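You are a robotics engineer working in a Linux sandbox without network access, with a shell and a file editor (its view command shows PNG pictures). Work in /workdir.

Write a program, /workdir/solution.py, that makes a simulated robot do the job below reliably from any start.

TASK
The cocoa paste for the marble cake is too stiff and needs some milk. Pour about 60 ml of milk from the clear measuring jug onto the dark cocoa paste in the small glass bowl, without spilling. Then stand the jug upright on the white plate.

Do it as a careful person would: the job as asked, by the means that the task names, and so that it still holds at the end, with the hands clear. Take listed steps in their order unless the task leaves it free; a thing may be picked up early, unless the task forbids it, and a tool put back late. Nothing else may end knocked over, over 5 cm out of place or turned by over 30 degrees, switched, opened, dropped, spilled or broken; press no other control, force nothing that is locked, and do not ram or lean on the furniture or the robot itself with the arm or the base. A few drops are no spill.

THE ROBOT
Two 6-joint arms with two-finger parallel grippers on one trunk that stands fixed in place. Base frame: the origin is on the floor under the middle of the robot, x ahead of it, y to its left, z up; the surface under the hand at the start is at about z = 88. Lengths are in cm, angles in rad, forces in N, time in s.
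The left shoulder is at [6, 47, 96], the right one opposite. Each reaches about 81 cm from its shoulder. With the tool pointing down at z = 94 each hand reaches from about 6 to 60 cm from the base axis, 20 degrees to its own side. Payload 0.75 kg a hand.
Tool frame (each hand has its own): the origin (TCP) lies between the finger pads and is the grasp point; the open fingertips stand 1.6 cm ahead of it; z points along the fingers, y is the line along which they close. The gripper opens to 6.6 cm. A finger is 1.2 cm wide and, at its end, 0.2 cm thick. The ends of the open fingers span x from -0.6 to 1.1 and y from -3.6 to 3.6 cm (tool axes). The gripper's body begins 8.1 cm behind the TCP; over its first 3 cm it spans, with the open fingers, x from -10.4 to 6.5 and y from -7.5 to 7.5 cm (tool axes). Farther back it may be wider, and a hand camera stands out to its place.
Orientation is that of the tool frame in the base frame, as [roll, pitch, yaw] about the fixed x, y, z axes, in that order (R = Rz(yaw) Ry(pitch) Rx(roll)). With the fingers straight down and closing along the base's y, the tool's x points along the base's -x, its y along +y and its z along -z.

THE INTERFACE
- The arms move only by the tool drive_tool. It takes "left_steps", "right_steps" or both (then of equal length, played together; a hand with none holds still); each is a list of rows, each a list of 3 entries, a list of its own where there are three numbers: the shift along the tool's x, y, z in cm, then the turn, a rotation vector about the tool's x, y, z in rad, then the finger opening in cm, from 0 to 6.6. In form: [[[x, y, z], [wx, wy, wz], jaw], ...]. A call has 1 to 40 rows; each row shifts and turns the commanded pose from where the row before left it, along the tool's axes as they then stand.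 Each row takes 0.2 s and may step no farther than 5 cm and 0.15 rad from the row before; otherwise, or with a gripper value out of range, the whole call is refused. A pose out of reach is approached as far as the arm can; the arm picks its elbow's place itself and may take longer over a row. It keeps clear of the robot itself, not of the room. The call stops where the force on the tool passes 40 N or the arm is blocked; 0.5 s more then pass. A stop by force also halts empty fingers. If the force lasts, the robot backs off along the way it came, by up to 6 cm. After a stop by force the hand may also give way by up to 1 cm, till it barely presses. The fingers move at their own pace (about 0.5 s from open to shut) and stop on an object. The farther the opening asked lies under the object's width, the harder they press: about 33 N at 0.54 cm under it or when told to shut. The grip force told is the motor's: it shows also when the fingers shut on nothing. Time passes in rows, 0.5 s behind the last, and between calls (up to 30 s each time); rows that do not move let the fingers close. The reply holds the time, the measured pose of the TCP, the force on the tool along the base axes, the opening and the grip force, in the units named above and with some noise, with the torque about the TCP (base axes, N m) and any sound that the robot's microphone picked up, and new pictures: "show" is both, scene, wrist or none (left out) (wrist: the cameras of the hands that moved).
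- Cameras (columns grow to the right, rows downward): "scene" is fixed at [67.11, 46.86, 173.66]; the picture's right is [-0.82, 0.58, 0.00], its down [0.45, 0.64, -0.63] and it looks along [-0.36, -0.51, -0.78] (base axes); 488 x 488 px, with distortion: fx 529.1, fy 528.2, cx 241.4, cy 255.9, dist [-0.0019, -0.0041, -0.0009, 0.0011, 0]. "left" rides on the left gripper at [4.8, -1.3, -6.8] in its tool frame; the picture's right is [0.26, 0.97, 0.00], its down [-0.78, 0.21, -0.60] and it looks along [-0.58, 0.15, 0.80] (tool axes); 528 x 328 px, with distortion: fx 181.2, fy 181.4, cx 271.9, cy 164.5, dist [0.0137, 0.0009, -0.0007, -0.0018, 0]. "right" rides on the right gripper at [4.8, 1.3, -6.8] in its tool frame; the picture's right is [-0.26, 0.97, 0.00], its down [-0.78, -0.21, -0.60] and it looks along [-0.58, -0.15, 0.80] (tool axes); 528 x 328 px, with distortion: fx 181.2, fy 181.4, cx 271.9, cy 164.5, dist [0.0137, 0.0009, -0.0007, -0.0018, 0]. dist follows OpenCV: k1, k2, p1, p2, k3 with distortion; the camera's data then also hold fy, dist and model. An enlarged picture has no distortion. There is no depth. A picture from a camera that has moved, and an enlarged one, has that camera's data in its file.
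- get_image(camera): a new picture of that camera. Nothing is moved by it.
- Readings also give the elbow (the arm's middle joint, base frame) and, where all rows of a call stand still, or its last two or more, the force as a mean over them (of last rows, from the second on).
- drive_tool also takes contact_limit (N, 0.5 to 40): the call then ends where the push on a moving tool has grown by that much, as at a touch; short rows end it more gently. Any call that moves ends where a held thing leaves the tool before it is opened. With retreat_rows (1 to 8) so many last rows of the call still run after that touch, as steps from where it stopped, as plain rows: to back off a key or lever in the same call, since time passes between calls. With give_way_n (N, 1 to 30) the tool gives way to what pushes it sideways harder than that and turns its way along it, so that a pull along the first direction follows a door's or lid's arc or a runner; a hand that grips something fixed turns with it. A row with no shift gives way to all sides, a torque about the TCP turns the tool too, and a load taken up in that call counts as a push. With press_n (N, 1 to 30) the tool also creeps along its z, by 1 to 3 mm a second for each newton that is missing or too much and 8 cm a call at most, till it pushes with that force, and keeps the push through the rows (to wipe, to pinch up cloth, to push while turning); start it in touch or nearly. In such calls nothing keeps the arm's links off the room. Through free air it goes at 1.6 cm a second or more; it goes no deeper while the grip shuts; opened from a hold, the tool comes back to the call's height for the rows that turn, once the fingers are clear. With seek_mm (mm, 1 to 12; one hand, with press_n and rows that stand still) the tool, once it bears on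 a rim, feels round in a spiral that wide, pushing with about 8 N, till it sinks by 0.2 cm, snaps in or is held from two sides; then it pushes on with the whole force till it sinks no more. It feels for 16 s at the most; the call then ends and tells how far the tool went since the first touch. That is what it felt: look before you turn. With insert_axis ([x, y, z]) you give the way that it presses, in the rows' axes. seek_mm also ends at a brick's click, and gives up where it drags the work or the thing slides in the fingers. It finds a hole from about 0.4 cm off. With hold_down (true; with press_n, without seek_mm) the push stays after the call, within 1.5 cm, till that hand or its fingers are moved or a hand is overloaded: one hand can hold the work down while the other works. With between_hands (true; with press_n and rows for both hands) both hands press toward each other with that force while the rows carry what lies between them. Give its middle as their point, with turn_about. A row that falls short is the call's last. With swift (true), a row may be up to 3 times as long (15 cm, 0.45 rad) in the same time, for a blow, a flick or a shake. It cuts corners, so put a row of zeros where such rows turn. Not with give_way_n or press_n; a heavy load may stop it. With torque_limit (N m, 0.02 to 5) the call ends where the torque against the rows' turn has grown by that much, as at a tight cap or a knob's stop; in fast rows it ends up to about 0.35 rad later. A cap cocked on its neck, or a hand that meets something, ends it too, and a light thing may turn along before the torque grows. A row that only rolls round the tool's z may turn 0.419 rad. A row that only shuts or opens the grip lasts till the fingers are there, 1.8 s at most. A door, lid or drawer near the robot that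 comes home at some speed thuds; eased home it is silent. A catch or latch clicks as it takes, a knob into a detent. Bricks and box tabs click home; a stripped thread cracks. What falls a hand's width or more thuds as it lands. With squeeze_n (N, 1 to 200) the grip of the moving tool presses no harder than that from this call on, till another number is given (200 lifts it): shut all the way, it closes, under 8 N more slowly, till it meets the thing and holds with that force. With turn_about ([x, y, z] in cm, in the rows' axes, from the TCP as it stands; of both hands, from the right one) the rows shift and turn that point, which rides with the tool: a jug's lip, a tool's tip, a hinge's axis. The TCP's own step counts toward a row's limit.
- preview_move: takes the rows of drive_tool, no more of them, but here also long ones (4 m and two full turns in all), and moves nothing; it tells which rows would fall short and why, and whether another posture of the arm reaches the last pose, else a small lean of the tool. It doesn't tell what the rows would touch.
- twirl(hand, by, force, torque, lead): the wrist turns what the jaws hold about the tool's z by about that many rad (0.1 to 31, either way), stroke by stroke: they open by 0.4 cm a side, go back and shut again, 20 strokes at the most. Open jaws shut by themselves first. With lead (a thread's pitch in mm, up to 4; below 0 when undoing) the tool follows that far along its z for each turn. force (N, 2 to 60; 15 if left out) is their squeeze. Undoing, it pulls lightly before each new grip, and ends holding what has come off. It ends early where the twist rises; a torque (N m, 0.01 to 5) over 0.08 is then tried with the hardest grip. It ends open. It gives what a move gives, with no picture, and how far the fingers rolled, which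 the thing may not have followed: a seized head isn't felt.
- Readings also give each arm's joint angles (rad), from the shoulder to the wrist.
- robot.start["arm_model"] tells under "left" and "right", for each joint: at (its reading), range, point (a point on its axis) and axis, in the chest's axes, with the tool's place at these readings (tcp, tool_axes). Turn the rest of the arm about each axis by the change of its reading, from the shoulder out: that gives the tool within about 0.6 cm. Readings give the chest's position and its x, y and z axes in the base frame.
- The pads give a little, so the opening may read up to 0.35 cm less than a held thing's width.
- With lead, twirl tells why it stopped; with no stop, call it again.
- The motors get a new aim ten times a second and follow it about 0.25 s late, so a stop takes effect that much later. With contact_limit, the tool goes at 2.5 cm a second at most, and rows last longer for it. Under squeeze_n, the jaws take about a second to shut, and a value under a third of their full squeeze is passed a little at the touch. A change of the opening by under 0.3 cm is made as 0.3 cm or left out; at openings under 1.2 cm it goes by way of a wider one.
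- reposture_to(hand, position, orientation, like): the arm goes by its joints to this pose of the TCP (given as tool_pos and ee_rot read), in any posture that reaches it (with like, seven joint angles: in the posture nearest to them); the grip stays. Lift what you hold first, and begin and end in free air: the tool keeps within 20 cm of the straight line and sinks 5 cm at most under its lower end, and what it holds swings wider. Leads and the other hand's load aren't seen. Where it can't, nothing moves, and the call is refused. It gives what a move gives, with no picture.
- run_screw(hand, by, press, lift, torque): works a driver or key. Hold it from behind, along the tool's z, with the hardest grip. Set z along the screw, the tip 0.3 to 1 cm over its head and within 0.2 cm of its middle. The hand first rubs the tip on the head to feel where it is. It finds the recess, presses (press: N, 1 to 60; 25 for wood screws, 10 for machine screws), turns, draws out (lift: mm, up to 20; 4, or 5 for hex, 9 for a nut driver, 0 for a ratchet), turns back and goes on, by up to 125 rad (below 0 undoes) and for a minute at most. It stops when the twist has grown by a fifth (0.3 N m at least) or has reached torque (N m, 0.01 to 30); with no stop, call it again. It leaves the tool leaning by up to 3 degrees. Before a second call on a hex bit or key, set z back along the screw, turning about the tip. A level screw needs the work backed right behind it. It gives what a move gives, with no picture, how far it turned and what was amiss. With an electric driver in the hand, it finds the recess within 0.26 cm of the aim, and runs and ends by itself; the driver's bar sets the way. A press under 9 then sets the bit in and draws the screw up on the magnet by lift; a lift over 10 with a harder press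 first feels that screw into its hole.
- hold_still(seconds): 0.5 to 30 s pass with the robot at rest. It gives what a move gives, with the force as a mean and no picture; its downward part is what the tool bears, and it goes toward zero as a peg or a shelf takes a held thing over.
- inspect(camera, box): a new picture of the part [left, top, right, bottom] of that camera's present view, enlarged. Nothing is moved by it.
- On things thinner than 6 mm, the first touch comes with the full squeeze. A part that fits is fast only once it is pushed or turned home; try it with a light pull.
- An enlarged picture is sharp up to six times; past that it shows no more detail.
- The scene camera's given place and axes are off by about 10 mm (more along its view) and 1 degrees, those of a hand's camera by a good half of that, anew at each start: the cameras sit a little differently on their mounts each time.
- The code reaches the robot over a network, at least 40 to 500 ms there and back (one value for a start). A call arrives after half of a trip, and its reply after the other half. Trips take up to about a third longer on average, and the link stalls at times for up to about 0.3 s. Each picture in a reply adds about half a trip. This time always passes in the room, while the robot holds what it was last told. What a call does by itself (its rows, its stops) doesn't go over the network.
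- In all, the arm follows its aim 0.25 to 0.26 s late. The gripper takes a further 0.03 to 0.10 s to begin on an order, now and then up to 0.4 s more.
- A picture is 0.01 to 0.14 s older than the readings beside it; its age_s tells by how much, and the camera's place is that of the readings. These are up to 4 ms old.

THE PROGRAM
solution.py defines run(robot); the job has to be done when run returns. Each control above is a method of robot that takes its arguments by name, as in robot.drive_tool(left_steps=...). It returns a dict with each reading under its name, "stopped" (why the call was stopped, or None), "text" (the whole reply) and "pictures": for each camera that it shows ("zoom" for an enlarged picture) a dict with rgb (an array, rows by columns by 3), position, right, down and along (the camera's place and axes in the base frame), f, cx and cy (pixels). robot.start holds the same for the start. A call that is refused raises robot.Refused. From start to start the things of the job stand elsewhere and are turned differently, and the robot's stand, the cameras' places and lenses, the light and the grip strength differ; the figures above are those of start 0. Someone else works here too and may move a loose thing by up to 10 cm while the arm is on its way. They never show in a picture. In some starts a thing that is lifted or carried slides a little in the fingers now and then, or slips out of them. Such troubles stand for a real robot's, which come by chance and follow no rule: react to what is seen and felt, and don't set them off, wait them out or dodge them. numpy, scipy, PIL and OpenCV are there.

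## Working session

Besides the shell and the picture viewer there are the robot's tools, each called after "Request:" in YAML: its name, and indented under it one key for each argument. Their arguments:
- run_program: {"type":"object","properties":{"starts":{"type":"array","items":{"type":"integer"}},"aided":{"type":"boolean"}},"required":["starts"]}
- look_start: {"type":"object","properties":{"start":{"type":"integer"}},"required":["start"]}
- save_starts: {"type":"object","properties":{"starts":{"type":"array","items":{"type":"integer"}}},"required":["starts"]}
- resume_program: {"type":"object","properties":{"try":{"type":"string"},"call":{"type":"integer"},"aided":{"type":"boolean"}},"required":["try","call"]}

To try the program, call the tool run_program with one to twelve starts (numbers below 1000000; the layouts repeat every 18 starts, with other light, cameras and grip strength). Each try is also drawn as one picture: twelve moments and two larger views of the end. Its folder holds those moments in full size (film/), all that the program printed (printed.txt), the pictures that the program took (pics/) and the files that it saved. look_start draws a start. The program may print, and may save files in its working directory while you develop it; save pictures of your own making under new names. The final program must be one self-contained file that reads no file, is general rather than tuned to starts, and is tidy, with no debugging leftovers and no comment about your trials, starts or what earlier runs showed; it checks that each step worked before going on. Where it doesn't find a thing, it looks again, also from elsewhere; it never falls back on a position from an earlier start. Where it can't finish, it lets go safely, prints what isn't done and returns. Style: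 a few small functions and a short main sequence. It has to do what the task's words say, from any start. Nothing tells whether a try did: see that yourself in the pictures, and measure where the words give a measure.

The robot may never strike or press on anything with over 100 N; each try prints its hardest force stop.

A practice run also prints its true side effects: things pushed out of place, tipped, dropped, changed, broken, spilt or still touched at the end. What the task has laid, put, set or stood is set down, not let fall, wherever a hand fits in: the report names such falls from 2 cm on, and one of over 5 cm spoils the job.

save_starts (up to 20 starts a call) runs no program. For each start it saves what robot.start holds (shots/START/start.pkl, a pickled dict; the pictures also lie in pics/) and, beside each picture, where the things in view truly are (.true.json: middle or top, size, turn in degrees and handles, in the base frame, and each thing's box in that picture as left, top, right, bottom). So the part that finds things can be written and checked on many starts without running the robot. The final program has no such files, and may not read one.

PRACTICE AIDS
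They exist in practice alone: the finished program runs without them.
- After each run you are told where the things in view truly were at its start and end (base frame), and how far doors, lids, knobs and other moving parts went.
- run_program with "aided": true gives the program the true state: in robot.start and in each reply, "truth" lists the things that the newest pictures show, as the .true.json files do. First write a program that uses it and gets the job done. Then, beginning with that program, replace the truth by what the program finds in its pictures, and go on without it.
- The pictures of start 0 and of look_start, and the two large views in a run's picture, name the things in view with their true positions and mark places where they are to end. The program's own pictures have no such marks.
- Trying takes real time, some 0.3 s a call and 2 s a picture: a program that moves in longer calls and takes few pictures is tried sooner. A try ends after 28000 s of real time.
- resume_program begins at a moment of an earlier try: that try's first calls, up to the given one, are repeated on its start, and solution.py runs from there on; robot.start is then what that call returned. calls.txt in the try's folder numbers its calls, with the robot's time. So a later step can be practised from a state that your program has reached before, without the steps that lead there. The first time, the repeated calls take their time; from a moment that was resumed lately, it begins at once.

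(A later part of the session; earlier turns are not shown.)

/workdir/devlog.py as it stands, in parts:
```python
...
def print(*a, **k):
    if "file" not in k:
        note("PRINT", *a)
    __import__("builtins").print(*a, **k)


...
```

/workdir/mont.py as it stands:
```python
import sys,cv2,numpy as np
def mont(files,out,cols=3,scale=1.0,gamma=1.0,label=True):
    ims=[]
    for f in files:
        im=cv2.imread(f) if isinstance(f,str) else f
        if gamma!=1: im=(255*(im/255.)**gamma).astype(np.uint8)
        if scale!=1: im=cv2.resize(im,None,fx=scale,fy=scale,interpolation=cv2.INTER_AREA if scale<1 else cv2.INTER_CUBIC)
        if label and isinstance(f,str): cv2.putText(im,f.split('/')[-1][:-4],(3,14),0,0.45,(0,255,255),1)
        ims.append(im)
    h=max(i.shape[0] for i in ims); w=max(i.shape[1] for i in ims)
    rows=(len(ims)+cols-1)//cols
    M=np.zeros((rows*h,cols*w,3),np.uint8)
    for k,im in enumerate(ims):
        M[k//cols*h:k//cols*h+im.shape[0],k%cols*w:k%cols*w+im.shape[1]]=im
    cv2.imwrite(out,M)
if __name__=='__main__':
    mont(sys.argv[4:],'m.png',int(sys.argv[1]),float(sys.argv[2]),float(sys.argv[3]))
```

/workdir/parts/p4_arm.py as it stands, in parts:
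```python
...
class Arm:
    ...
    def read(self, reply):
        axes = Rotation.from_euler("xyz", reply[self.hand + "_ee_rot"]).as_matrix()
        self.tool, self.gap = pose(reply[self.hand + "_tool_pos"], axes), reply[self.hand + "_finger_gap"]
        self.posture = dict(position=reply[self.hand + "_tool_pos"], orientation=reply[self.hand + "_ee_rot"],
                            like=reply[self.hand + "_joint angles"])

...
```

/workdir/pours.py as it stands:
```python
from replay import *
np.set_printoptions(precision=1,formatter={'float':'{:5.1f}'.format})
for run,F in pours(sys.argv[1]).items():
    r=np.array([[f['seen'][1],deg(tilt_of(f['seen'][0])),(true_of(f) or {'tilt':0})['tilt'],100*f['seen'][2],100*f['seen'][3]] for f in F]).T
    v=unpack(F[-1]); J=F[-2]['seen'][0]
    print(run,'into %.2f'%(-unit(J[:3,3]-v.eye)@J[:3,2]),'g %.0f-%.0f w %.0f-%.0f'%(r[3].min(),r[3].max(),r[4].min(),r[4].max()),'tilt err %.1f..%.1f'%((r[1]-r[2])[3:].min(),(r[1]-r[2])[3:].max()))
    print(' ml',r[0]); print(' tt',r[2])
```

```bash
cd /workdir && python3 - <<'EOF'
import glob,re
for f in sorted(glob.glob('runs/044*/dev.txt')):
    L=open(f).read().splitlines()
    print('==',f)
    for i,l in enumerate(L):
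        if ' withdraw' in l and i>2:
            k=i-1
            while 'watch' not in L[k]: k-=1
            for x in L[k+1:i]: print(x[:150])
            for x in L[i+1:i+4]:
                if 'jaw' in x or 'backed' in x: print(x[:150])
            print()
EOF
python3 pours.py '044*'
```

```text
== runs/044_start1016/dev.txt
  74.9     settle 1 calls, off 0.12 [ 0.04 -0.08 -0.03] lead [-0.02 -0.04 -0.23] 0.5deg F [-0.9, -0.3, 3.3] gap 0.84
  76.8     settle 1 calls, off 0.53 [-0.05 -0.04  0.53] lead [ 0.03  0.   -0.76] 0.8deg F [-2.7, -2.4, 10.7] gap 0.84
  78.1     settle 1 calls, off 0.22 [0.05 0.04 0.21] lead [-0.02 -0.04 -0.97] 1.7deg F [-4.1, 0.2, 12.7] gap 0.84
  79.3     settle 1 calls, off 0.11 [0.08 0.04 0.07] lead [-0.1  -0.07 -1.04] 2.1deg F [-4.1, 3.2, 12.8] gap 0.84
  79.3     settle 0 calls, off 0.12 [0.08 0.04 0.08] lead [-0.1  -0.07 -1.04] 2.1deg F [-4.1, 3.2, 12.8] gap 0.84
  82.9     jaw left 2.2 gap 2.26 [26.39 20.79 95.29] TRUE [33.1, 15.5, 95.5] yaw 141.0 tilt 4 z [87.5, 103.5]
  89.2     backed out TRUE [32.1, 15.9, 95.2] yaw 155.0 tilt 0 z [88.0, 102.5]

 294.0     settle 1 calls, off 0.17 [ 0.11  0.12 -0.03] lead [-0.14 -0.23  1.13] 1.6deg F [3.4, -2.1, 4.5] gap 0.30
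 295.9     settle 1 calls, off 0.76 [-0.09 -0.01  0.75] lead [-0.05 -0.22  0.38] 0.7deg F [2.1, -0.8, 7.9] gap 0.30
 297.3     settle 1 calls, off 0.47 [-0.09 -0.06  0.46] lead [ 0.04 -0.16 -0.08] 1.7deg F [-1.7, 1.8, 7.6] gap 0.30
 300.9     jaw left 2.2 gap 2.20 [55.84  4.6  96.7 ] TRUE [63.1, 10.3, 95.9] yaw -151.0 tilt 0 z [88.6, 103.1]
 307.5     backed out TRUE [63.0, 10.3, 95.9] yaw -151.0 tilt 0 z [88.6, 103.1]

== runs/044_start1018/dev.txt
 167.3     settle 2 calls, off 0.11 [0.07 0.04 0.08] lead [ 0.1   0.02 -0.29] 0.3deg F [-0.5, 2.0, 2.9] gap 0.62
 168.9     settle 1 calls, off 0.10 [ 0.01 -0.06 -0.08] lead [ 0.08  0.08 -0.21] 0.6deg F [0.0, 3.3, 2.6] gap 0.62
 169.9     settle 1 calls, off 0.14 [ 0.08 -0.06 -0.1 ] lead [ 0.    0.13 -0.11] 0.6deg F [-0.7, -0.8, 2.7] gap 0.62
 169.9     settle 0 calls, off 0.14 [ 0.08 -0.06 -0.1 ] lead [ 0.    0.13 -0.11] 0.6deg F [-0.7, -0.8, 2.7] gap 0.62
 172.7     jaw right 2.2 gap 2.24 [34.94  2.64 99.27] TRUE [33.9, 10.7, 95.2] yaw -84.0 tilt 0 z [88.0, 102.5]
 178.5     backed out TRUE [33.9, 10.7, 95.2] yaw -84.0 tilt 0 z [88.0, 102.5]

 251.7     settle 1 calls, off 0.15 [-0.04 -0.    0.15] lead [-0.11 -0.03 -0.26] 1.3deg F [5.0, -2.0, 3.6] gap 0.59
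 253.5     settle 1 calls, off 0.07 [-0.04 -0.01  0.  ] lead [-0.07 -0.02 -0.26] 1.0deg F [4.6, -1.9, 3.4] gap 0.59
 254.7     settle 1 calls, off 0.35 [-0.04 -0.04  0.35] lead [-0.03  0.03 -0.61] 0.6deg F [-0.2, 1.0, 3.9] gap 0.59
 257.5     jaw left 2.2 gap 2.18 [55.42 -0.42 97.33] TRUE [62.8, 5.3, 95.9] yaw -150.0 tilt 0 z [88.6, 103.1]
 265.6     backed out TRUE [62.8, 5.3, 95.9] yaw -150.0 tilt 0 z [88.6, 103.1]

== runs/044_start133/dev.txt
 189.0     settle 1 calls, off 0.08 [-0.    0.06 -0.  ] lead [ 0.14 -0.21 -0.18] 0.3deg F [1.0, 3.5, 3.1] gap 0.55
 190.9     settle 1 calls, off 0.08 [ 0.04 -0.02  0.07] lead [ 0.11 -0.19 -0.25] 0.3deg F [2.0, 3.4, 3.3] gap 0.55
 192.2     settle 1 calls, off 0.09 [-0.02 -0.03  0.09] lead [ 0.13 -0.16 -0.34] 0.3deg F [-3.9, -4.2, 3.9] gap 0.55
 192.2     settle 0 calls, off 0.09 [-0.02 -0.03  0.09] lead [ 0.13 -0.16 -0.34] 0.3deg F [-3.9, -4.2, 3.9] gap 0.55
 196.8     jaw right 2.2 gap 2.25 [31.77 14.19 97.52] TRUE [39.4, 13.5, 95.2] yaw -179.0 tilt 0 z [88.0, 102.5]
 204.6     backed out TRUE [39.4, 13.5, 95.2] yaw -179.0 tilt 0 z [88.0, 102.5]

 289.6     settle 4 calls, off 0.05 [-0.03  0.01 -0.02] lead [ 0.13 -0.04  0.41] 1.2deg F [-17.8, 11.9, 0.8] gap 0.57
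 291.7     settle 1 calls, off 0.66 [ 0.13 -0.2   0.62] lead [ 0.    0.16 -0.21] 0.9deg F [3.5, -1.3, 2.3] gap 0.57
 293.0     settle 1 calls, off 0.27 [ 0.1   0.06 -0.24] lead [-0.1   0.1   0.03] 1.1deg F [4.9, -1.7, 2.3] gap 0.57
 293.0     settle 0 calls, off 0.20 [0.1  0.06 0.16] lead [-0.1   0.1   0.03] 1.1deg F [4.9, -1.7, 2.3] gap 0.57
 297.2     jaw left 2.2 gap 2.17 [56.43  1.07 98.09] TRUE [62.9, 5.1, 95.9] yaw -152.0 tilt 0 z [88.6, 103.1]
 305.5     backed out TRUE [62.9, 5.1, 95.9] yaw -152.0 tilt 0 z [88.6, 103.1]

== runs/044_start21/dev.txt
 105.3     settle 1 calls, off 0.08 [0.06 0.01 0.04] lead [ 0.01 -0.16  0.81] 1.8deg F [0.9, -3.0, 2.5] gap 0.64
 107.0     settle 1 calls, off 0.30 [-0.06 -0.02  0.29] lead [ 0.07 -0.15  0.52] 1.0deg F [0.8, -3.8, 4.8] gap 0.64
 108.1     settle 1 calls, off 0.43 [-0.03 -0.05  0.43] lead [ 0.1  -0.1   0.09] 0.3deg F [-2.5, 2.9, 6.1] gap 0.62
 112.0     jaw left 2.2 gap 2.23 [33.39  3.64 98.06] TRUE [33.6, -4.6, 95.2] yaw 101.0 tilt 0 z [88.0, 102.5]
 117.9     backed out TRUE [33.6, -4.6, 95.2] yaw 101.0 tilt 0 z [88.0, 102.5]

 341.9     settle 4 calls, off 0.22 [ 0.01 -0.01 -0.21] lead [ 0.16 -0.05  1.31] 1.9deg F [-16.5, -13.2, -1.2] gap 0.53
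 343.8     settle 1 calls, off 1.19 [0.07 0.16 1.18] lead [ 0.09 -0.2   0.13] 1.2deg F [3.2, 1.7, 2.7] gap 0.53
 345.1     settle 1 calls, off 0.29 [ 0.05 -0.07 -0.27] lead [ 0.03 -0.13  0.4 ] 0.9deg F [3.7, 2.4, 1.4] gap 0.53
 346.2     settle 1 calls, off 0.41 [ 0.08 -0.07  0.4 ] lead [-0.05 -0.05  0.  ] 0.2deg F [3.8, 2.5, 4.1] gap 0.53
 349.2     jaw right 2.2 gap 2.23 [56.48  5.52 98.4 ] TRUE [62.7, 2.0, 95.9] yaw 154.0 tilt 0 z [88.6, 103.1]
 357.3     backed out TRUE [62.7, 2.0, 95.9] yaw 154.0 tilt 0 z [88.6, 103.1]

== runs/044_start3/dev.txt
  92.7     settle 0 calls, off 0.38 [-0.13  0.1   0.34] lead [0.16 0.16 3.2 ] 4.1deg F [3.3, -22.7, -5.1] gap 0.88
  95.1     settle 1 calls, off 1.64 [-0.07  0.24  1.62] lead [ 0.24 -0.08  1.58] 2.8deg F [1.3, -9.5, 0.7] gap 0.88
  96.1     settle 1 calls, off 0.32 [-0.03  0.21  0.24] lead [ 0.27 -0.3   1.34] 2.3deg F [-4.9, 18.5, -2.7] gap 0.88
  97.1     settle 1 calls, off 0.09 [ 0.03 -0.05 -0.07] lead [ 0.24 -0.25  1.41] 2.1deg F [-3.6, 19.6, -2.4] gap 0.88
  98.2     settle 1 calls, off 0.13 [ 0.07 -0.08  0.09] lead [ 0.18 -0.18  1.32] 2.4deg F [-3.0, 14.5, -0.9] gap 0.88
  99.2     settle 1 calls, off 0.46 [ 0.07 -0.05  0.45] lead [ 0.11 -0.13  0.87] 2.1deg F [0.4, -4.7, 2.3] gap 0.88
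 102.1     jaw left 2.2 gap 2.16 [34.57 -0.58 97.48] TRUE [34.1, -9.0, 95.2] yaw 92.0 tilt 0 z [88.0, 102.5]
 107.9     backed out TRUE [34.1, -9.0, 95.2] yaw 92.0 tilt 0 z [88.0, 102.5]

 181.9     settle 1 calls, off 0.13 [ 0.05 -0.01 -0.12] lead [0.11 0.08 0.04] 0.9deg F [-0.5, 4.1, 2.3] gap 0.56
 183.6     settle 1 calls, off 0.39 [0.09 0.11 0.36] lead [ 0.03 -0.03 -0.32] 0.8deg F [1.1, 4.7, 4.9] gap 0.56
 184.6     settle 1 calls, off 0.50 [0.1  0.15 0.47] lead [-0.07 -0.18 -0.79] 1.0deg F [1.5, 4.1, 8.7] gap 0.56
 187.4     jaw right 2.2 gap 2.16 [34.73 -5.04 96.95] TRUE [34.2, -12.6, 95.2] yaw 91.0 tilt 0 z [88.0, 102.5]
 193.5     backed out TRUE [34.2, -12.6, 95.2] yaw 91.0 tilt 0 z [88.0, 102.5]

 289.9     settle 1 calls, off 0.21 [0.05 0.01 0.2 ] lead [-0.1  -0.02  0.38] 1.5deg F [1.3, 0.8, 5.0] gap 0.56
 291.5     settle 1 calls, off 0.11 [-0.07 -0.09 -0.01] lead [-0.03  0.06  0.39] 1.5deg F [1.5, 0.9, 3.8] gap 0.56
 292.5     settle 1 calls, off 0.12 [ 0.05 -0.07  0.05] lead [-0.08  0.13  0.34] 0.9deg F [2.5, -1.2, 4.3] gap 0.56
 292.5     settle 0 calls, off 0.12 [ 0.05 -0.07  0.05] lead [-0.08  0.13  0.34] 0.9deg F [2.5, -1.2, 4.3] gap 0.56
 295.4     jaw right 2.2 gap 2.16 [ 25.32 -19.59  98.34] TRUE [32.8, -18.3, 95.2] yaw -167.0 tilt 0 z [88.0, 102.5]
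 301.3     backed out TRUE [32.8, -18.3, 95.2] yaw -167.0 tilt 0 z [88.0, 102.5]

 361.4     settle 3 calls, off 0.39 [-0.05 -0.1  -0.38] lead [ 0.02 -0.06  1.58] 2.6deg F [0.6, 2.6, -3.6] gap 0.56
 363.0     settle 1 calls, off 1.06 [-0.02 -0.1   1.05] lead [0.04 0.04 0.53] 2.0deg F [3.0, 3.1, 2.9] gap 0.56
 364.2     settle 1 calls, off 0.14 [-0.   -0.06 -0.01] lead [0.05 0.1  0.54] 1.4deg F [4.4, 1.2, 3.3] gap 0.56
 365.2     settle 1 calls, off 0.10 [ 0.08 -0.02  0.03] lead [-0.03  0.13  0.51] 1.0deg F [2.1, -2.1, 6.1] gap 0.56
 365.2     settle 0 calls, off 0.11 [ 0.08 -0.02  0.07] lead [-0.03  0.13  0.51] 1.0deg F [2.1, -2.1, 6.1] gap 0.56
 368.1     jaw right 2.2 gap 2.16 [ 28.47 -10.2   97.92] TRUE [33.5, -4.3, 95.2] yaw -125.0 tilt 0 z [88.0, 102.5]
 374.0     backed out TRUE [33.5, -4.3, 95.2] yaw -125.0 tilt 0 z [88.0, 102.5]

 530.0     settle 3 calls, off 0.22 [ 0.04 -0.1   0.19] lead [0.2  0.07 0.84] 1.5deg F [-0.4, -5.7, 0.8] gap 0.80
 531.7     settle 1 calls, off 0.13 [0.   0.   0.13] lead [0.19 0.07 0.71] 1.4deg F [0.2, 4.0, 4.0] gap 0.80
 532.7     settle 1 calls, off 0.23 [ 0.01 -0.06  0.22] lead [0.18 0.13 0.49] 0.9deg F [-0.1, 2.4, 5.7] gap 0.80
 533.7     settle 1 calls, off 0.26 [0.08 0.03 0.25] lead [0.1  0.1  0.24] 0.4deg F [-3.1, -3.8, 6.6] gap 0.80
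 536.6     jaw right 2.2 gap 2.20 [31.46 -8.7  96.6 ] TRUE [33.8, -0.5, 95.2] yaw -108.0 tilt 0 z [88.0, 102.5]
 542.4     backed out TRUE [33.8, -0.5, 95.2] yaw -108.0 tilt 0 z [88.0, 102.5]

 620.9     settle 2 calls, off 0.18 [0.07 0.16 0.06] lead [0.12 0.01 1.48] 1.7deg F [-3.7, 4.2, 1.7] gap 0.76
 622.6     settle 1 calls, off 0.52 [-0.    0.06  0.52] lead [ 0.12 -0.05  0.96] 1.0deg F [-8.4, 5.9, 3.1] gap 0.76
 623.9     settle 1 calls, off 0.47 [ 0.04 -0.01  0.47] lead [ 0.08 -0.04  0.49] 0.7deg F [-16.6, 13.8, 4.7] gap 0.72
 627.5     jaw left 2.2 gap 2.24 [56.31 -5.46 97.98] TRUE [63.2, 0.3, 95.9] yaw -146.0 tilt 0 z [88.6, 103.1]
 635.0     backed out TRUE [63.2, 0.2, 95.9] yaw -146.0 tilt 0 z [88.6, 103.1]

== runs/044_start406/dev.txt
 190.2     settle 1 calls, off 0.23 [ 0.17 -0.1   0.1 ] lead [ 0.13  0.01 -0.16] 0.6deg F [-0.1, 2.9, 3.4] gap 0.85
 191.8     settle 1 calls, off 0.73 [0.17 0.05 0.71] lead [-0.05 -0.05 -0.87] 0.7deg F [-0.6, 5.8, 7.8] gap 0.85
 192.8     settle 1 calls, off 0.44 [ 0.19 -0.05  0.39] lead [-0.24  0.   -1.26] 1.6deg F [0.4, 4.8, 9.4] gap 0.85
 196.5     jaw right 2.2 gap 2.23 [32.54  2.71 97.55] TRUE [31.9, 11.5, 95.2] yaw -92.0 tilt 0 z [88.0, 102.5]
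 202.3     backed out TRUE [31.9, 11.4, 95.2] yaw -94.0 tilt 0 z [88.0, 102.5]

 279.3     settle 1 calls, off 0.16 [0.07 0.06 0.14] lead [-0.2  -0.1   0.21] 0.5deg F [4.7, -2.9, 3.6] gap 0.57
 281.1     settle 1 calls, off 1.49 [ 0.07 -0.09  1.49] lead [-0.27 -0.01 -1.28] 1.5deg F [-5.4, 3.5, 8.9] gap 0.57
 282.6     settle 1 calls, off 0.33 [-0.14 -0.12  0.27] lead [-0.13  0.1  -1.55] 2.5deg F [-4.2, 2.3, 8.6] gap 0.55
 283.8     settle 1 calls, off 0.57 [-0.04 -0.07  0.56] lead [-0.08  0.17 -2.11] 2.8deg F [-14.2, 9.0, 9.8] gap 0.57
 286.6     jaw left 2.2 gap 2.16 [55.68 -0.62 94.83] TRUE [63.3, 5.2, 95.9] yaw -152.0 tilt 0 z [88.6, 103.1]
 294.6     backed out TRUE [62.8, 5.3, 95.9] yaw -158.0 tilt 0 z [88.6, 103.1]

044_start1016 into 0.37 g 73-82 w 67-77 tilt err -0.5..0.4
 ml [112.6 102.8 112.4 103.6 102.2 100.3 100.8  99.6  91.0  64.0  55.0  47.0  43.0  41.7]
 tt [ 40.0  61.0  39.0  61.0  64.0  66.0  68.0  70.0  72.0  74.0  76.0  76.0  77.0  71.0]
044_start1018 into 0.15 g 72-79 w 70-75 tilt err 0.4..1.3
 ml [124.5 119.5 107.8 109.2 109.3 106.7 104.3  93.4  75.2  64.9  56.4  52.6  51.0  51.4]
 tt [ 40.0  58.0  62.0  64.0  65.0  68.0  69.0  72.0  74.0  74.0  75.0  75.0  75.0  71.0]
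044_start133 into 0.30 g 81-85 w 70-79 tilt err -0.7..0.3
 ml [113.7 115.8 102.9 106.2 107.6 107.3 103.7  90.6  65.6  56.0  51.6  50.6  44.5  43.1]
 tt [ 41.0  59.0  63.0  67.0  67.0  68.0  71.0  73.0  75.0  76.0  76.0  76.0  77.0  72.0]
044_start21 into 0.15 g 79-86 w 66-80 tilt err -2.0..0.2
 ml [148.9 149.7 137.4 135.9 134.5 133.9 133.1 112.3 126.1 126.9 116.6 116.0 115.3 115.8 110.9  90.3  78.9  72.8  69.7]
 tt [ 39.0  58.0  60.0  62.0  64.0  66.0  68.0  70.0  41.0  60.0  62.0  65.0  67.0  69.0  70.0  73.0  73.0  74.0  69.0]
044_start3 into 0.32 g 70-84 w 71-80 tilt err -1.0..0.1
 ml [136.5 139.9 141.3 131.0 132.7 132.2 131.1 128.2 114.0  91.0  80.0  69.5  68.4]
 tt [ 40.0  44.0  58.0  60.0  63.0  64.0  67.0  69.0  71.0  73.0  73.0  74.0  69.0]
044_start406 into 0.83 g 82-85 w 61-72 tilt err 0.4..1.8
 ml [131.3 129.5 118.7 118.5 118.2 119.6 118.3 110.1  99.3  87.9  83.6  78.1  73.5  69.9  65.9  64.3  63.5  61.6  58.7  60.0]
 tt [ 39.0  56.0  60.0  62.0  64.0  67.0  68.0  70.0  72.0  73.0  73.0  74.0  74.0  74.0  75.0  75.0  74.0  75.0  76.0  74.0]
```

```bash
cd /workdir && grep -v "settle\|  o0\|  o1" runs/044_start3/dev.txt | cut -c1-190
```

```text
   0.0 survey
   1.9     jaw left 3.6 gap 3.60 [ 30.08  46.98 117.24] TRUE [36.0, -6.7, 95.2] yaw -3.0 tilt 0 z [88.0, 102.5]
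   9.2     jaw right 3.6 gap 3.60 [ 27.47 -22.39 117.66] TRUE [36.0, -6.7, 95.2] yaw -3.0 tilt 0 z [88.0, 102.5]
  16.0 pick_up Grip(hand='left', side=-1, pitch=np.float64(0.4363323129985824))
  22.2     jaw left 3.6 gap 3.60 [ 25.    80.3  122.26] TRUE [36.0, -6.7, 95.2] yaw -3.0 tilt 0 z [88.0, 102.5]
  61.7     jaw left 0.0 gap 0.96 [43.34 -6.73 96.62] TRUE [35.8, -6.7, 95.3] yaw -3.0 tilt 0 z [88.0, 102.5]
  65.3     jaw left 2.2 gap 2.24 [43.34 -6.66 96.08] TRUE [35.8, -6.7, 95.2] yaw -3.0 tilt 0 z [88.0, 102.5]
  69.8     jaw left 0.0 gap 0.88 [43.31 -7.43 96.33] TRUE [35.8, -6.7, 95.2] yaw -4.0 tilt 0 z [88.0, 102.5]
  69.8 carry [ 33.88 -10.58  88.  ] yaw 90.0 tilt 0.0 6.0
  74.9     LEAD left 4.2 [-0.66  0.4   4.08] 3.3deg at [ 40.13  -4.29 106.37]
  83.5     LEAD left 3.8 [-0.27  0.6   3.76] 4.0deg at [ 38.74  -5.79 106.38]
  88.8 put_down [ 33.88 -10.58  88.  ]
  99.2 withdraw
 102.1     jaw left 2.2 gap 2.16 [34.57 -0.58 97.48] TRUE [34.1, -9.0, 95.2] yaw 92.0 tilt 0 z [88.0, 102.5]
 107.9     backed out TRUE [34.1, -9.0, 95.2] yaw 92.0 tilt 0 z [88.0, 102.5]
 120.5 look_round
 120.5 pick_up Grip(hand='right', side=-1, pitch=np.float64(0.4363323129985824))
 125.0     jaw right 3.6 gap 3.60 [ 24.85 -80.3  122.01] TRUE [34.1, -9.0, 95.2] yaw 92.0 tilt 0 z [88.0, 102.5]
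 156.5     jaw right 0.0 gap 0.84 [33.81 -1.28 96.63] TRUE [34.1, -9.0, 95.2] yaw 92.0 tilt 0 z [88.0, 102.5]
 156.5 pour
 156.5 carry [ 49.25 -28.86 106.44] yaw 110.0 tilt 0.0
 168.3 PRINT Trying again: the jug has slid in the fingers.
 168.3 carry [ 33.81 -14.35  88.  ] yaw 90.0 tilt 0.0 6.0
 177.6 put_down [ 33.81 -14.35  88.  ]
 184.6 withdraw
 187.4     jaw right 2.2 gap 2.16 [34.73 -5.04 96.95] TRUE [34.2, -12.6, 95.2] yaw 91.0 tilt 0 z [88.0, 102.5]
 193.5     backed out TRUE [34.2, -12.6, 95.2] yaw 91.0 tilt 0 z [88.0, 102.5]
 205.9 look_round
 205.9 pick_up Grip(hand='right', side=-1, pitch=np.float64(0.4363323129985824))
 210.5     jaw right 3.6 gap 3.56 [ 25.24 -80.3  122.01] TRUE [34.2, -12.6, 95.2] yaw 91.0 tilt 0 z [88.0, 102.5]
 243.5     jaw right 0.0 gap 0.84 [34.2  -4.91 96.18] TRUE [34.2, -12.6, 95.3] yaw 90.0 tilt 0 z [88.0, 102.5]
 243.5 pour
 243.5 carry [ 49.26 -28.88 106.44] yaw 110.0 tilt 0.0
 262.8 PRINT Trying again: the right arm would run into a limit.
 262.8 let_go
 262.8 carry [ 33.82 -18.15  88.  ] yaw -170.0 tilt 0.0 6.0
 283.9 put_down [ 33.82 -18.15  88.  ]
 292.5 withdraw
 295.4     jaw right 2.2 gap 2.16 [ 25.32 -19.59  98.34] TRUE [32.8, -18.3, 95.2] yaw -167.0 tilt 0 z [88.0, 102.5]
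 301.3     backed out TRUE [32.8, -18.3, 95.2] yaw -167.0 tilt 0 z [88.0, 102.5]
 311.1 look_round
 311.1 pick_up Grip(hand='right', side=-1, pitch=np.float64(0.4363323129985824))
 316.2     jaw right 3.6 gap 3.56 [ 25.24 -80.3  121.81] TRUE [32.8, -18.3, 95.2] yaw -167.0 tilt 0 z [88.0, 102.5]
 342.6     jaw right 0.0 gap 0.84 [ 25.59 -20.25  97.09] TRUE [32.9, -18.3, 95.3] yaw -167.0 tilt 0 z [88.0, 102.5]
 342.6 carry [34.2  -3.11 88.  ] yaw -130.0 tilt 0.0 6.0
 353.8 put_down [34.2  -3.11 88.  ]
 365.2 withdraw
 368.1     jaw right 2.2 gap 2.16 [ 28.47 -10.2   97.92] TRUE [33.5, -4.3, 95.2] yaw -125.0 tilt 0 z [88.0, 102.5]
 374.0     backed out TRUE [33.5, -4.3, 95.2] yaw -125.0 tilt 0 z [88.0, 102.5]
 386.5 look_round
 386.5 pick_up Grip(hand='right', side=1, pitch=np.float64(0.4363323129985824))
 391.1     jaw right 3.6 gap 3.56 [ 25.15 -80.31 122.03] TRUE [33.5, -4.3, 95.2] yaw -125.0 tilt 0 z [88.0, 102.5]
 430.2     jaw right 0.0 gap 0.84 [ 28.81 -11.37  95.43] TRUE [33.5, -4.2, 95.2] yaw -125.0 tilt 0 z [88.0, 102.5]
 430.2 pour
 430.2 carry [ 49.39 -29.55 106.44] yaw -140.0 tilt 0.0
 471.7 trickle
 503.1 PRINT Poured 64 ml.
 512.2 carry [34.07  0.54 88.  ] yaw -110.0 tilt 0.0 6.0
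 520.9 put_down [34.07  0.54 88.  ]
 533.7 withdraw
 536.6     jaw right 2.2 gap 2.20 [31.46 -8.7  96.6 ] TRUE [33.8, -0.5, 95.2] yaw -108.0 tilt 0 z [88.0, 102.5]
 542.4     backed out TRUE [33.8, -0.5, 95.2] yaw -108.0 tilt 0 z [88.0, 102.5]
 554.4 look_round
 554.4 pick_up Grip(hand='left', side=1, pitch=np.float64(0.4363323129985824))
 559.4     jaw left 3.6 gap 3.56 [ 25.12  80.02 122.35] TRUE [33.8, -0.5, 95.2] yaw -108.0 tilt 0 z [88.0, 102.5]
 594.8     jaw left 0.0 gap 0.80 [32.25 -8.05 98.05] TRUE [33.8, -0.4, 95.2] yaw -108.0 tilt 0 z [88.0, 102.5]
 594.8 stand_on_plate
 594.8 carry [64.42  0.78 88.6 ] yaw -150.0 tilt 0.0 6.0
 600.3     LEAD left 3.9 [0.03 0.84 3.85] 3.3deg at [ 31.9   -6.53 108.16]
 608.1     LEAD left 4.0 [-0.33  0.51  3.94] 4.0deg at [ 52.84  -1.4  106.73]
 610.1 put_down [64.4   0.58 88.6 ]
 623.9 withdraw
 627.5     jaw left 2.2 gap 2.24 [56.31 -5.46 97.98] TRUE [63.2, 0.3, 95.9] yaw -146.0 tilt 0 z [88.6, 103.1]
 635.0     backed out TRUE [63.2, 0.2, 95.9] yaw -146.0 tilt 0 z [88.6, 103.1]
 636.7     LEAD left 3.6 [-0.2   0.18  3.55] 3.4deg at [ 50.73   4.17 102.45]
 646.5 end; calls 366 real 1938 s
```

```bash
cd /workdir && awk '$1>45 && $1<110' runs/044_start1016/dev.txt | cut -c1-200; echo; awk '$1>160 && $1<270' runs/044_start1016/dev.txt | grep -v settle | cut -c1-200; echo ==== 21; awk '$1>150 && $1<260' runs/044_start21/dev.txt | grep -v settle| cut -c1-200; echo ==== 3;  awk '($1>156 && $1<170) || ($1>243 && $1<264)' runs/044_start3/dev.txt | cut -c1-200
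```

```text
  46.3     settle 1 calls, off 0.21 [-0.01 -0.19 -0.09] lead [ 0.07  0.16 -0.45] 0.7deg F [0.0, -1.6, 5.0] gap 3.59
  46.3   o008 aim_at [39.1  13.25 88.69] yaw 110.9 tilt 4.1 ml 115.5 g 0.45 w 0.31 moved 0.4 1deg TRUE [38.6, 16.0, 95.2] yaw 110.0 tilt 0 z [88.0, 102.5]
  48.8     settle 1 calls, off 0.13 [-0.    0.11  0.06] lead [ 0.08  0.05 -0.5 ] 0.7deg F [-1.3, -3.2, 6.1] gap 3.59
  50.3     settle 1 calls, off 0.13 [0.01 0.13 0.01] lead [ 0.07 -0.08 -0.51] 1.0deg F [-1.9, 2.3, 3.6] gap 3.59
  51.8     settle 1 calls, off 0.21 [-0.01  0.03 -0.2 ] lead [ 0.08 -0.11 -0.31] 0.6deg F [-3.7, 1.8, 2.5] gap 3.59
  53.2     settle 1 calls, off 0.15 [0.01 0.02 0.14] lead [ 0.08 -0.13 -0.45] 0.8deg F [-3.6, 0.6, 4.7] gap 2.20
  54.7     settle 1 calls, off 0.19 [-0.03  0.09 -0.16] lead [ 0.11 -0.22 -0.29] 0.3deg F [-5.5, 7.9, 3.2] gap 2.20
  56.7     jaw left 0.0 gap 0.84 [35.77 22.87 96.89] TRUE [38.6, 15.9, 95.2] yaw 110.0 tilt 0 z [88.0, 102.5]
  56.7   o009 align_ [38.92 15.08 88.45] yaw 110.2 tilt 1.5 ml 99.4 g 0.83 w 0.68 moved 1.3 5deg TRUE [38.6, 15.9, 95.2] yaw 110.0 tilt 0 z [88.0, 102.5]
  56.7 carry [33.65 14.96 88.  ] yaw 140.0 tilt 0.0 6.0
  56.7   o010 bowl [ 34.22 -11.37  88.93] 0.90 TRUE [34.4, -10.6, 92.5] yaw 127.0 tilt 0 z [88.0, 97.0]
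  68.7 put_down [33.65 14.96 88.  ]
  68.7   o011 watch [32.66 16.08 93.97] yaw 142.1 tilt 9.5 ml 106.9 g 0.78 w 0.67 moved 1.2 9deg TRUE [32.5, 16.7, 100.4] yaw 142.0 tilt 9 z [91.8, 108.9]
  72.3     settle 1 calls, off 0.17 [-0.01  0.17 -0.  ] lead [ 0.02 -0.12 -0.26] 1.1deg F [0.4, -3.0, 3.1] gap 0.84
  72.3   o012 watch [33.7  15.57 91.63] yaw 142.5 tilt 1.4 ml 100.8 g 0.80 w 0.71 moved 0.3 1deg TRUE [32.9, 16.6, 98.3] yaw 142.0 tilt 1 z [91.0, 105.6]
  74.9     settle 1 calls, off 0.12 [ 0.04 -0.08 -0.03] lead [-0.02 -0.04 -0.23] 0.5deg F [-0.9, -0.3, 3.3] gap 0.84
  76.8     settle 1 calls, off 0.53 [-0.05 -0.04  0.53] lead [ 0.03  0.   -0.76] 0.8deg F [-2.7, -2.4, 10.7] gap 0.84
  78.1     settle 1 calls, off 0.22 [0.05 0.04 0.21] lead [-0.02 -0.04 -0.97] 1.7deg F [-4.1, 0.2, 12.7] gap 0.84
  79.3     settle 1 calls, off 0.11 [0.08 0.04 0.07] lead [-0.1  -0.07 -1.04] 2.1deg F [-4.1, 3.2, 12.8] gap 0.84
  79.3     settle 0 calls, off 0.12 [0.08 0.04 0.08] lead [-0.1  -0.07 -1.04] 2.1deg F [-4.1, 3.2, 12.8] gap 0.84
  79.3 withdraw
  82.9     jaw left 2.2 gap 2.26 [26.39 20.79 95.29] TRUE [33.1, 15.5, 95.5] yaw 141.0 tilt 4 z [87.5, 103.5]
  89.2     backed out TRUE [32.1, 15.9, 95.2] yaw 155.0 tilt 0 z [88.0, 102.5]
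 102.1 look_round
 102.1   o013 bowl [ 34.21 -11.38  88.97] 0.90 TRUE [34.4, -10.6, 92.5] yaw 127.0 tilt 0 z [88.0, 97.0]
 102.1   o014 plate [63.64 10.36 88.9 ] 0.83 TRUE [64.0, 11.0, 89.0] yaw -90.0 tilt 0 z [88.0, 90.0]
 102.1   o015 fit_st [33.12 15.82 87.94] yaw 155.2 tilt 1.6 ml 102.4 g 0.86 w 0.70 moved 0.2 1deg TRUE [32.1, 15.9, 95.2] yaw 155.0 tilt 0 z [88.0, 102.5]
 102.1 pick_up Grip(hand='left', side=1, pitch=np.float64(0.4363323129985824))
 107.8     jaw left 3.6 gap 3.65 [ 25.25  80.37 121.98] TRUE [32.1, 15.9, 95.2] yaw 155.0 tilt 0 z [88.0, 102.5]

 169.7   o026 watch [ 25.18 -12.09 105.22] yaw -167.3 tilt 39.3 ml 112.6 g 0.82 w 0.69 moved 0.5 4deg TRUE [28.9, -11.4, 111.3] yaw -167.0 tilt 40 z [99.9, 122.7]
 169.7   o027 bowl [ 34.06 -11.08  88.64] 0.65 TRUE [34.4, -10.6, 92.5] yaw 127.0 tilt 0 z [88.0, 97.0]
 177.7   o028 watch [ 20.86 -12.81 104.24] yaw -166.8 tilt 60.2 ml 102.8 g 0.78 w 0.75 moved 0.3 3deg TRUE [26.7, -11.8, 108.7] yaw -169.0 tilt 61 z [97.4, 119.9]
 177.7 PRINT Trying again: the jug has slid in the fingers.
 177.7 pour
 177.7 carry [ 33.75 -11.08 106.44] yaw -180.0 tilt 0.0
 186.6     LEAD left 4.0 [-0.36  0.81  3.95] 4.0deg at [ 24.76 -14.72 113.19]
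 186.6   o029 bowl [ 34.05 -11.14  88.77] 0.73 TRUE [34.4, -10.6, 92.5] yaw 127.0 tilt 0 z [88.0, 97.0]
 189.4     LEAD left 4.7 [-0.34  1.07  4.53] 4.2deg at [ 24.53 -14.32 116.61]
 194.1     LEAD left 3.6 [-0.21  0.86  3.52] 3.8deg at [ 24.47 -12.23 112.04]
 194.1   o030 bowl [ 34.06 -11.15  88.8 ] 0.73 TRUE [34.4, -10.6, 92.5] yaw 127.0 tilt 0 z [88.0, 97.0]
 194.1   o031 watch [ 33.99 -10.02 103.  ] yaw 177.1 tilt 6.9 ml 118.2 g 0.81 w 0.52 moved 0.8 4deg TRUE [32.9, -10.4, 109.9] yaw 177.0 tilt 5 z [102.1, 117.6]
 198.2     LEAD left 4.4 [-0.4   0.79  4.29] 4.8deg at [ 24.43 -12.68 114.85]
 204.7   o032 watch [ 25.23 -10.08 106.88] yaw -177.9 tilt 39.3 ml 112.4 g 0.82 w 0.67 moved 0.7 4deg TRUE [28.9, -9.8, 112.6] yaw -178.0 tilt 39 z [101.3, 124.0]
 204.7   o033 bowl [ 34.06 -11.16  88.81] 0.73 TRUE [34.4, -10.6, 92.5] yaw 127.0 tilt 0 z [88.0, 97.0]
 214.4   o034 watch [ 20.62 -11.2  104.24] yaw -178.9 tilt 60.5 ml 103.6 g 0.77 w 0.74 moved 0.4 1deg TRUE [26.5, -10.6, 108.4] yaw 179.0 tilt 61 z [97.2, 119.6]
 214.4   o035 bowl [ 34.06 -11.17  88.83] 0.71 TRUE [34.4, -10.6, 92.5] yaw 127.0 tilt 0 z [88.0, 97.0]
 220.1   o036 watch [ 20.12 -11.12 103.53] yaw -179.4 tilt 63.8 ml 102.2 g 0.76 w 0.75 moved 0.1 0deg TRUE [26.2, -10.7, 107.4] yaw 178.0 tilt 64 z [96.3, 118.4]
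 224.7   o037 watch [ 19.76 -11.19 103.28] yaw 179.8 tilt 65.6 ml 100.3 g 0.76 w 0.76 moved 0.1 0deg TRUE [26.0, -10.7, 106.9] yaw 178.0 tilt 66 z [95.9, 117.9]
 229.3   o038 watch [ 19.38 -11.24 103.11] yaw -179.2 tilt 67.6 ml 100.8 g 0.77 w 0.73 moved 0.1 0deg TRUE [25.8, -10.7, 106.4] yaw 178.0 tilt 68 z [95.6, 117.3]
 229.3 trickle
 234.4   o039 watch [ 18.9  -11.14 102.65] yaw -178.9 tilt 69.7 ml 99.6 g 0.77 w 0.75 moved 0.0 0deg TRUE [25.4, -10.6, 105.8] yaw 178.0 tilt 70 z [95.1, 116.5]
 239.7   o040 watch [ 18.55 -11.16 102.7 ] yaw -178.9 tilt 71.6 ml 91.0 g 0.77 w 0.74 moved 0.1 0deg TRUE [25.2, -10.6, 105.6] yaw 177.0 tilt 72 z [95.0, 116.2]
 245.0   o041 watch [ 17.9  -11.05 102.78] yaw -178.1 tilt 74.4 ml 64.0 g 0.74 w 0.72 moved 0.1 0deg TRUE [24.7, -10.6, 105.4] yaw 178.0 tilt 74 z [95.1, 115.8]
 249.8   o042 watch [ 17.67 -11.06 102.87] yaw -177.9 tilt 75.6 ml 55.0 g 0.73 w 0.73 moved 0.0 0deg TRUE [24.6, -10.6, 105.4] yaw 177.0 tilt 76 z [95.2, 115.7]
 254.8   o043 watch [ 17.56 -11.08 102.9 ] yaw -178.0 tilt 76.2 ml 47.0 g 0.74 w 0.74 moved 0.0 0deg TRUE [24.5, -10.6, 105.4] yaw 177.0 tilt 76 z [95.2, 115.6]
 259.2   o044 watch [ 17.45 -11.08 102.86] yaw -177.6 tilt 76.8 ml 43.0 g 0.74 w 0.77 moved 0.0 0deg TRUE [24.4, -10.6, 105.3] yaw 177.0 tilt 77 z [95.1, 115.5]
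 264.4   o045 watch [ 18.75 -10.94 101.88] yaw -176.7 tilt 70.7 ml 41.7 g 0.74 w 0.76 moved 0.1 0deg TRUE [25.4, -10.5, 105.0] yaw 180.0 tilt 71 z [94.4, 115.6]
 264.4 PRINT Poured 59 ml.
 267.4     LEAD left 4.2 [-0.41  0.68  4.12] 3.7deg at [ 24.97 -13.13 113.32]
==== 21
 151.7   o020 fit_st [34.79 -5.56 88.1 ] yaw 101.8 tilt 0.9 ml 128.1 g 0.89 w 0.62 moved 0.4 0deg TRUE [33.6, -4.6, 95.2] yaw 101.0 tilt 0 z [88.0, 102.5]
 151.7   o021 aim_at [32.83 -6.11 86.75] yaw 98.4 tilt 4.4 ml 139.7 g 0.64 w 0.74 moved 0.7 0deg TRUE [33.6, -4.6, 95.2] yaw 101.0 tilt 0 z [88.0, 102.5]
 157.7   o022 aim_at [33.17 -5.78 86.71] yaw 98.1 tilt 5.1 ml 140.6 g 0.54 w 0.76 moved 0.5 1deg TRUE [33.6, -4.6, 95.2] yaw 101.0 tilt 0 z [88.0, 102.5]
 167.9     jaw right 0.0 gap 0.81 [32.59  2.91 96.57] TRUE [33.7, -4.8, 95.2] yaw 100.0 tilt 0 z [88.0, 102.5]
 167.9   o023 align_ [34.71 -5.52 88.26] yaw 100.8 tilt 0.1 ml 130.2 g 0.65 w 0.34 moved 1.3 6deg TRUE [33.7, -4.8, 95.2] yaw 100.0 tilt 0 z [88.0, 102.5]
 167.9 pour
 167.9 carry [ 50.05 -28.02 106.44] yaw -180.0 tilt 0.0
 167.9   o024 bowl [ 50.35 -28.01  88.41] 0.84 TRUE [49.5, -28.8, 92.5] yaw -111.0 tilt 0 z [88.0, 97.0]
 185.6   o025 bowl [ 50.33 -27.98  88.44] 0.70 TRUE [49.5, -28.8, 92.5] yaw -111.0 tilt 0 z [88.0, 97.0]
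 185.6   o026 watch [ 51.51 -28.7  103.95] yaw -172.8 tilt 3.0 ml 152.5 g 0.70 w 0.74 moved 2.1 8deg TRUE [49.0, -28.2, 111.3] yaw -176.0 tilt 6 z [103.4, 119.2]
 185.6   o027 watch [ 51.59 -28.83 103.68] yaw -173.5 tilt 1.6 ml 158.7 g 0.70 w 0.74 moved 2.5 7deg TRUE [49.0, -28.2, 111.3] yaw -176.0 tilt 6 z [103.4, 119.2]
 185.6   o028 watch [ 51.51 -28.69 103.98] yaw -172.6 tilt 3.3 ml 151.0 g 0.71 w 0.74 moved 2.1 9deg TRUE [49.0, -28.2, 111.3] yaw -176.0 tilt 6 z [103.4, 119.2]
 196.5   o029 watch [ 42.39 -29.07 105.96] yaw 175.4 tilt 38.3 ml 148.9 g 0.84 w 0.75 moved 0.7 7deg TRUE [44.5, -28.1, 112.7] yaw 172.0 tilt 39 z [100.9, 124.5]
 196.5   o030 bowl [ 50.34 -27.99  88.43] 0.75 TRUE [49.5, -28.8, 92.5] yaw -111.0 tilt 0 z [88.0, 97.0]
 204.9   o031 watch [ 38.24 -28.14 105.16] yaw 177.9 tilt 57.4 ml 149.7 g 0.80 w 0.78 moved 0.4 1deg TRUE [42.4, -28.0, 110.6] yaw 174.0 tilt 58 z [99.2, 122.0]
 204.9   o032 bowl [ 50.34 -27.99  88.43] 0.66 TRUE [49.5, -28.8, 92.5] yaw -111.0 tilt 0 z [88.0, 97.0]
 209.9   o033 watch [ 37.58 -28.11 104.45] yaw 179.5 tilt 59.4 ml 137.4 g 0.82 w 0.78 moved 0.1 0deg TRUE [41.9, -27.9, 109.6] yaw 176.0 tilt 60 z [98.4, 120.9]
 214.1   o034 watch [ 36.93 -28.07 104.01] yaw 179.9 tilt 62.2 ml 135.9 g 0.83 w 0.80 moved 0.1 0deg TRUE [41.5, -27.9, 109.0] yaw 176.0 tilt 62 z [97.8, 120.1]
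 218.0   o035 watch [ 36.38 -27.91 103.65] yaw -179.7 tilt 63.6 ml 134.5 g 0.84 w 0.80 moved 0.1 0deg TRUE [41.1, -27.8, 108.4] yaw 176.0 tilt 64 z [97.3, 119.5]
 218.0 trickle
 222.8   o036 watch [ 36.01 -27.91 103.37] yaw 179.6 tilt 65.2 ml 133.9 g 0.84 w 0.79 moved 0.1 0deg TRUE [40.8, -27.8, 107.9] yaw 176.0 tilt 66 z [96.9, 118.9]
 227.6   o037 watch [ 35.5  -27.84 102.93] yaw 179.5 tilt 67.3 ml 134.8 g 0.75 w 0.77 moved 0.0 0deg TRUE [40.5, -27.7, 107.3] yaw 175.0 tilt 68 z [96.4, 118.1]
 227.6   o038 watch [ 35.26 -26.8  103.78] yaw 176.3 tilt 66.0 ml 133.1 g 0.82 w 0.78 moved 1.8 2deg TRUE [40.5, -27.7, 107.3] yaw 175.0 tilt 68 z [96.4, 118.1]
 232.9   o039 watch [ 34.77 -26.98 103.41] yaw 174.1 tilt 68.5 ml 119.1 g 0.73 w 0.74 moved 0.1 1deg TRUE [40.2, -27.8, 106.7] yaw 174.0 tilt 70 z [95.9, 117.4]
 232.9   o040 watch [ 34.86 -27.01 103.59] yaw 173.3 tilt 68.1 ml 112.3 g 0.79 w 0.66 moved 0.3 2deg TRUE [40.2, -27.8, 106.7] yaw 174.0 tilt 70 z [95.9, 117.4]
 232.9 PRINT Trying again: the jug has slid in the fingers.
 232.9 pour
 232.9 carry [ 50.04 -28.04 106.44] yaw -170.0 tilt 0.0
 244.1   o041 bowl [ 50.4  -28.15  88.3 ] 0.75 TRUE [49.5, -28.8, 92.5] yaw -111.0 tilt 0 z [88.0, 97.0]
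 247.3   o042 bowl [ 50.4  -28.14  88.35] 0.66 TRUE [49.5, -28.8, 92.5] yaw -111.0 tilt 0 z [88.0, 97.0]
 247.3   o043 watch [ 50.61 -26.67 105.09] yaw -165.6 tilt 3.5 ml 121.3 g 0.90 w 0.74 moved 1.7 6deg TRUE [48.2, -27.8, 112.1] yaw -166.0 tilt 4 z [104.3, 119.9]
 257.0   o044 watch [ 42.98 -30.81 105.  ] yaw -171.5 tilt 40.7 ml 126.1 g 0.86 w 0.77 moved 1.0 1deg TRUE [45.3, -30.0, 111.6] yaw -174.0 tilt 41 z [100.2, 123.0]
 257.0   o045 bowl [ 50.4  -28.15  88.32] 0.75 TRUE [49.5, -28.8, 92.5] yaw -111.0 tilt 0 z [88.0, 97.0]
==== 3
 156.5     jaw right 0.0 gap 0.84 [33.81 -1.28 96.63] TRUE [34.1, -9.0, 95.2] yaw 92.0 tilt 0 z [88.0, 102.5]
 156.5   o021 align_ [ 33.94 -10.59  88.23] yaw 91.5 tilt 1.1 ml 124.2 g 0.76 w 0.74 moved 0.9 4deg TRUE [34.1, -9.0, 95.2] yaw 92.0 tilt 0 z [88.0, 102.5]
 156.5 pour
 156.5 carry [ 49.25 -28.86 106.44] yaw 110.0 tilt 0.0
 156.5   o022 bowl [ 49.36 -29.15  88.46] 0.90 TRUE [49.5, -28.8, 92.5] yaw -111.0 tilt 0 z [88.0, 97.0]
 168.3   o023 bowl [ 49.38 -29.21  88.59] 0.65 TRUE [49.5, -28.8, 92.5] yaw -111.0 tilt 0 z [88.0, 97.0]
 168.3   o024 watch [ 47.28 -30.27 105.72] yaw 111.0 tilt 15.2 ml 116.6 g 0.77 w 0.66 moved 0.7 14deg TRUE [48.6, -27.5, 112.0] yaw 112.0 tilt 17 z [102.7, 121.2]
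 168.3 PRINT Trying again: the jug has slid in the fingers.
 168.3 carry [ 33.81 -14.35  88.  ] yaw 90.0 tilt 0.0 6.0
 168.3   o025 bowl [ 49.38 -29.21  88.59] 0.66 TRUE [49.5, -28.8, 92.5] yaw -111.0 tilt 0 z [88.0, 97.0]
 243.5     jaw right 0.0 gap 0.84 [34.2  -4.91 96.18] TRUE [34.2, -12.6, 95.3] yaw 90.0 tilt 0 z [88.0, 102.5]
 243.5   o036 align_ [ 33.9  -14.19  88.25] yaw 90.0 tilt 0.9 ml 123.6 g 0.74 w 0.73 moved 1.3 3deg TRUE [34.2, -12.6, 95.3] yaw 90.0 tilt 0 z [88.0, 102.5]
 243.5 pour
 243.5 carry [ 49.26 -28.88 106.44] yaw 110.0 tilt 0.0
 243.5   o037 bowl [ 49.36 -29.17  88.44] 0.89 TRUE [49.5, -28.8, 92.5] yaw -111.0 tilt 0 z [88.0, 97.0]
 252.9   o038 bowl [ 49.38 -29.23  88.57] 0.65 TRUE [49.5, -28.8, 92.5] yaw -111.0 tilt 0 z [88.0, 97.0]
 252.9   o039 watch [ 48.24 -29.9  104.64] yaw 109.9 tilt 9.4 ml 116.5 g 0.81 w 0.62 moved 0.8 7deg TRUE [48.9, -27.4, 111.1] yaw 110.0 tilt 10 z [102.3, 119.9]
 256.8     settle 1 calls, off 0.12 [ 0.11  0.03 -0.02] lead [-0.66 -0.57  2.28] 2.8deg F [12.5, 11.1, 2.4] gap 0.64
 262.8   o040 watch [ 46.35 -21.07 104.86] yaw 109.3 tilt 39.5 ml 139.3 g 0.70 w 0.79 moved 0.5 3deg TRUE [47.8, -23.7, 110.7] yaw 108.0 tilt 40 z [99.4, 122.0]
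 262.8   o041 watch [ 46.35 -21.07 104.85] yaw 109.4 tilt 39.5 ml 138.7 g 0.71 w 0.79 moved 0.5 3deg TRUE [47.8, -23.7, 110.7] yaw 108.0 tilt 40 z [99.4, 122.0]
 262.8   o042 watch [ 46.44 -21.23 105.14] yaw 109.0 tilt 39.9 ml 136.5 g 0.70 w 0.79 moved 0.6 9deg TRUE [47.8, -23.7, 110.7] yaw 108.0 tilt 40 z [99.4, 122.0]
 262.8   o043 bowl [ 49.38 -29.24  88.58] 0.79 TRUE [49.5, -28.8, 92.5] yaw -111.0 tilt 0 z [88.0, 97.0]
 262.8 PRINT Trying again: the right arm would run into a limit.
 262.8 let_go
 262.8 carry [ 33.82 -18.15  88.  ] yaw -170.0 tilt 0.0 6.0
```

```bash
cd /workdir && ls runs/044_start1016/g*.jpg && python3 mont.py 3 0.7 0.8 runs/044_start1016/g0[1-4].jpg runs/044_start1016/o01[0-3].jpg
```

```text
runs/044_start1016/g01.jpg
runs/044_start1016/g02.jpg
runs/044_start1016/g03.jpg
runs/044_start1016/g04.jpg
```

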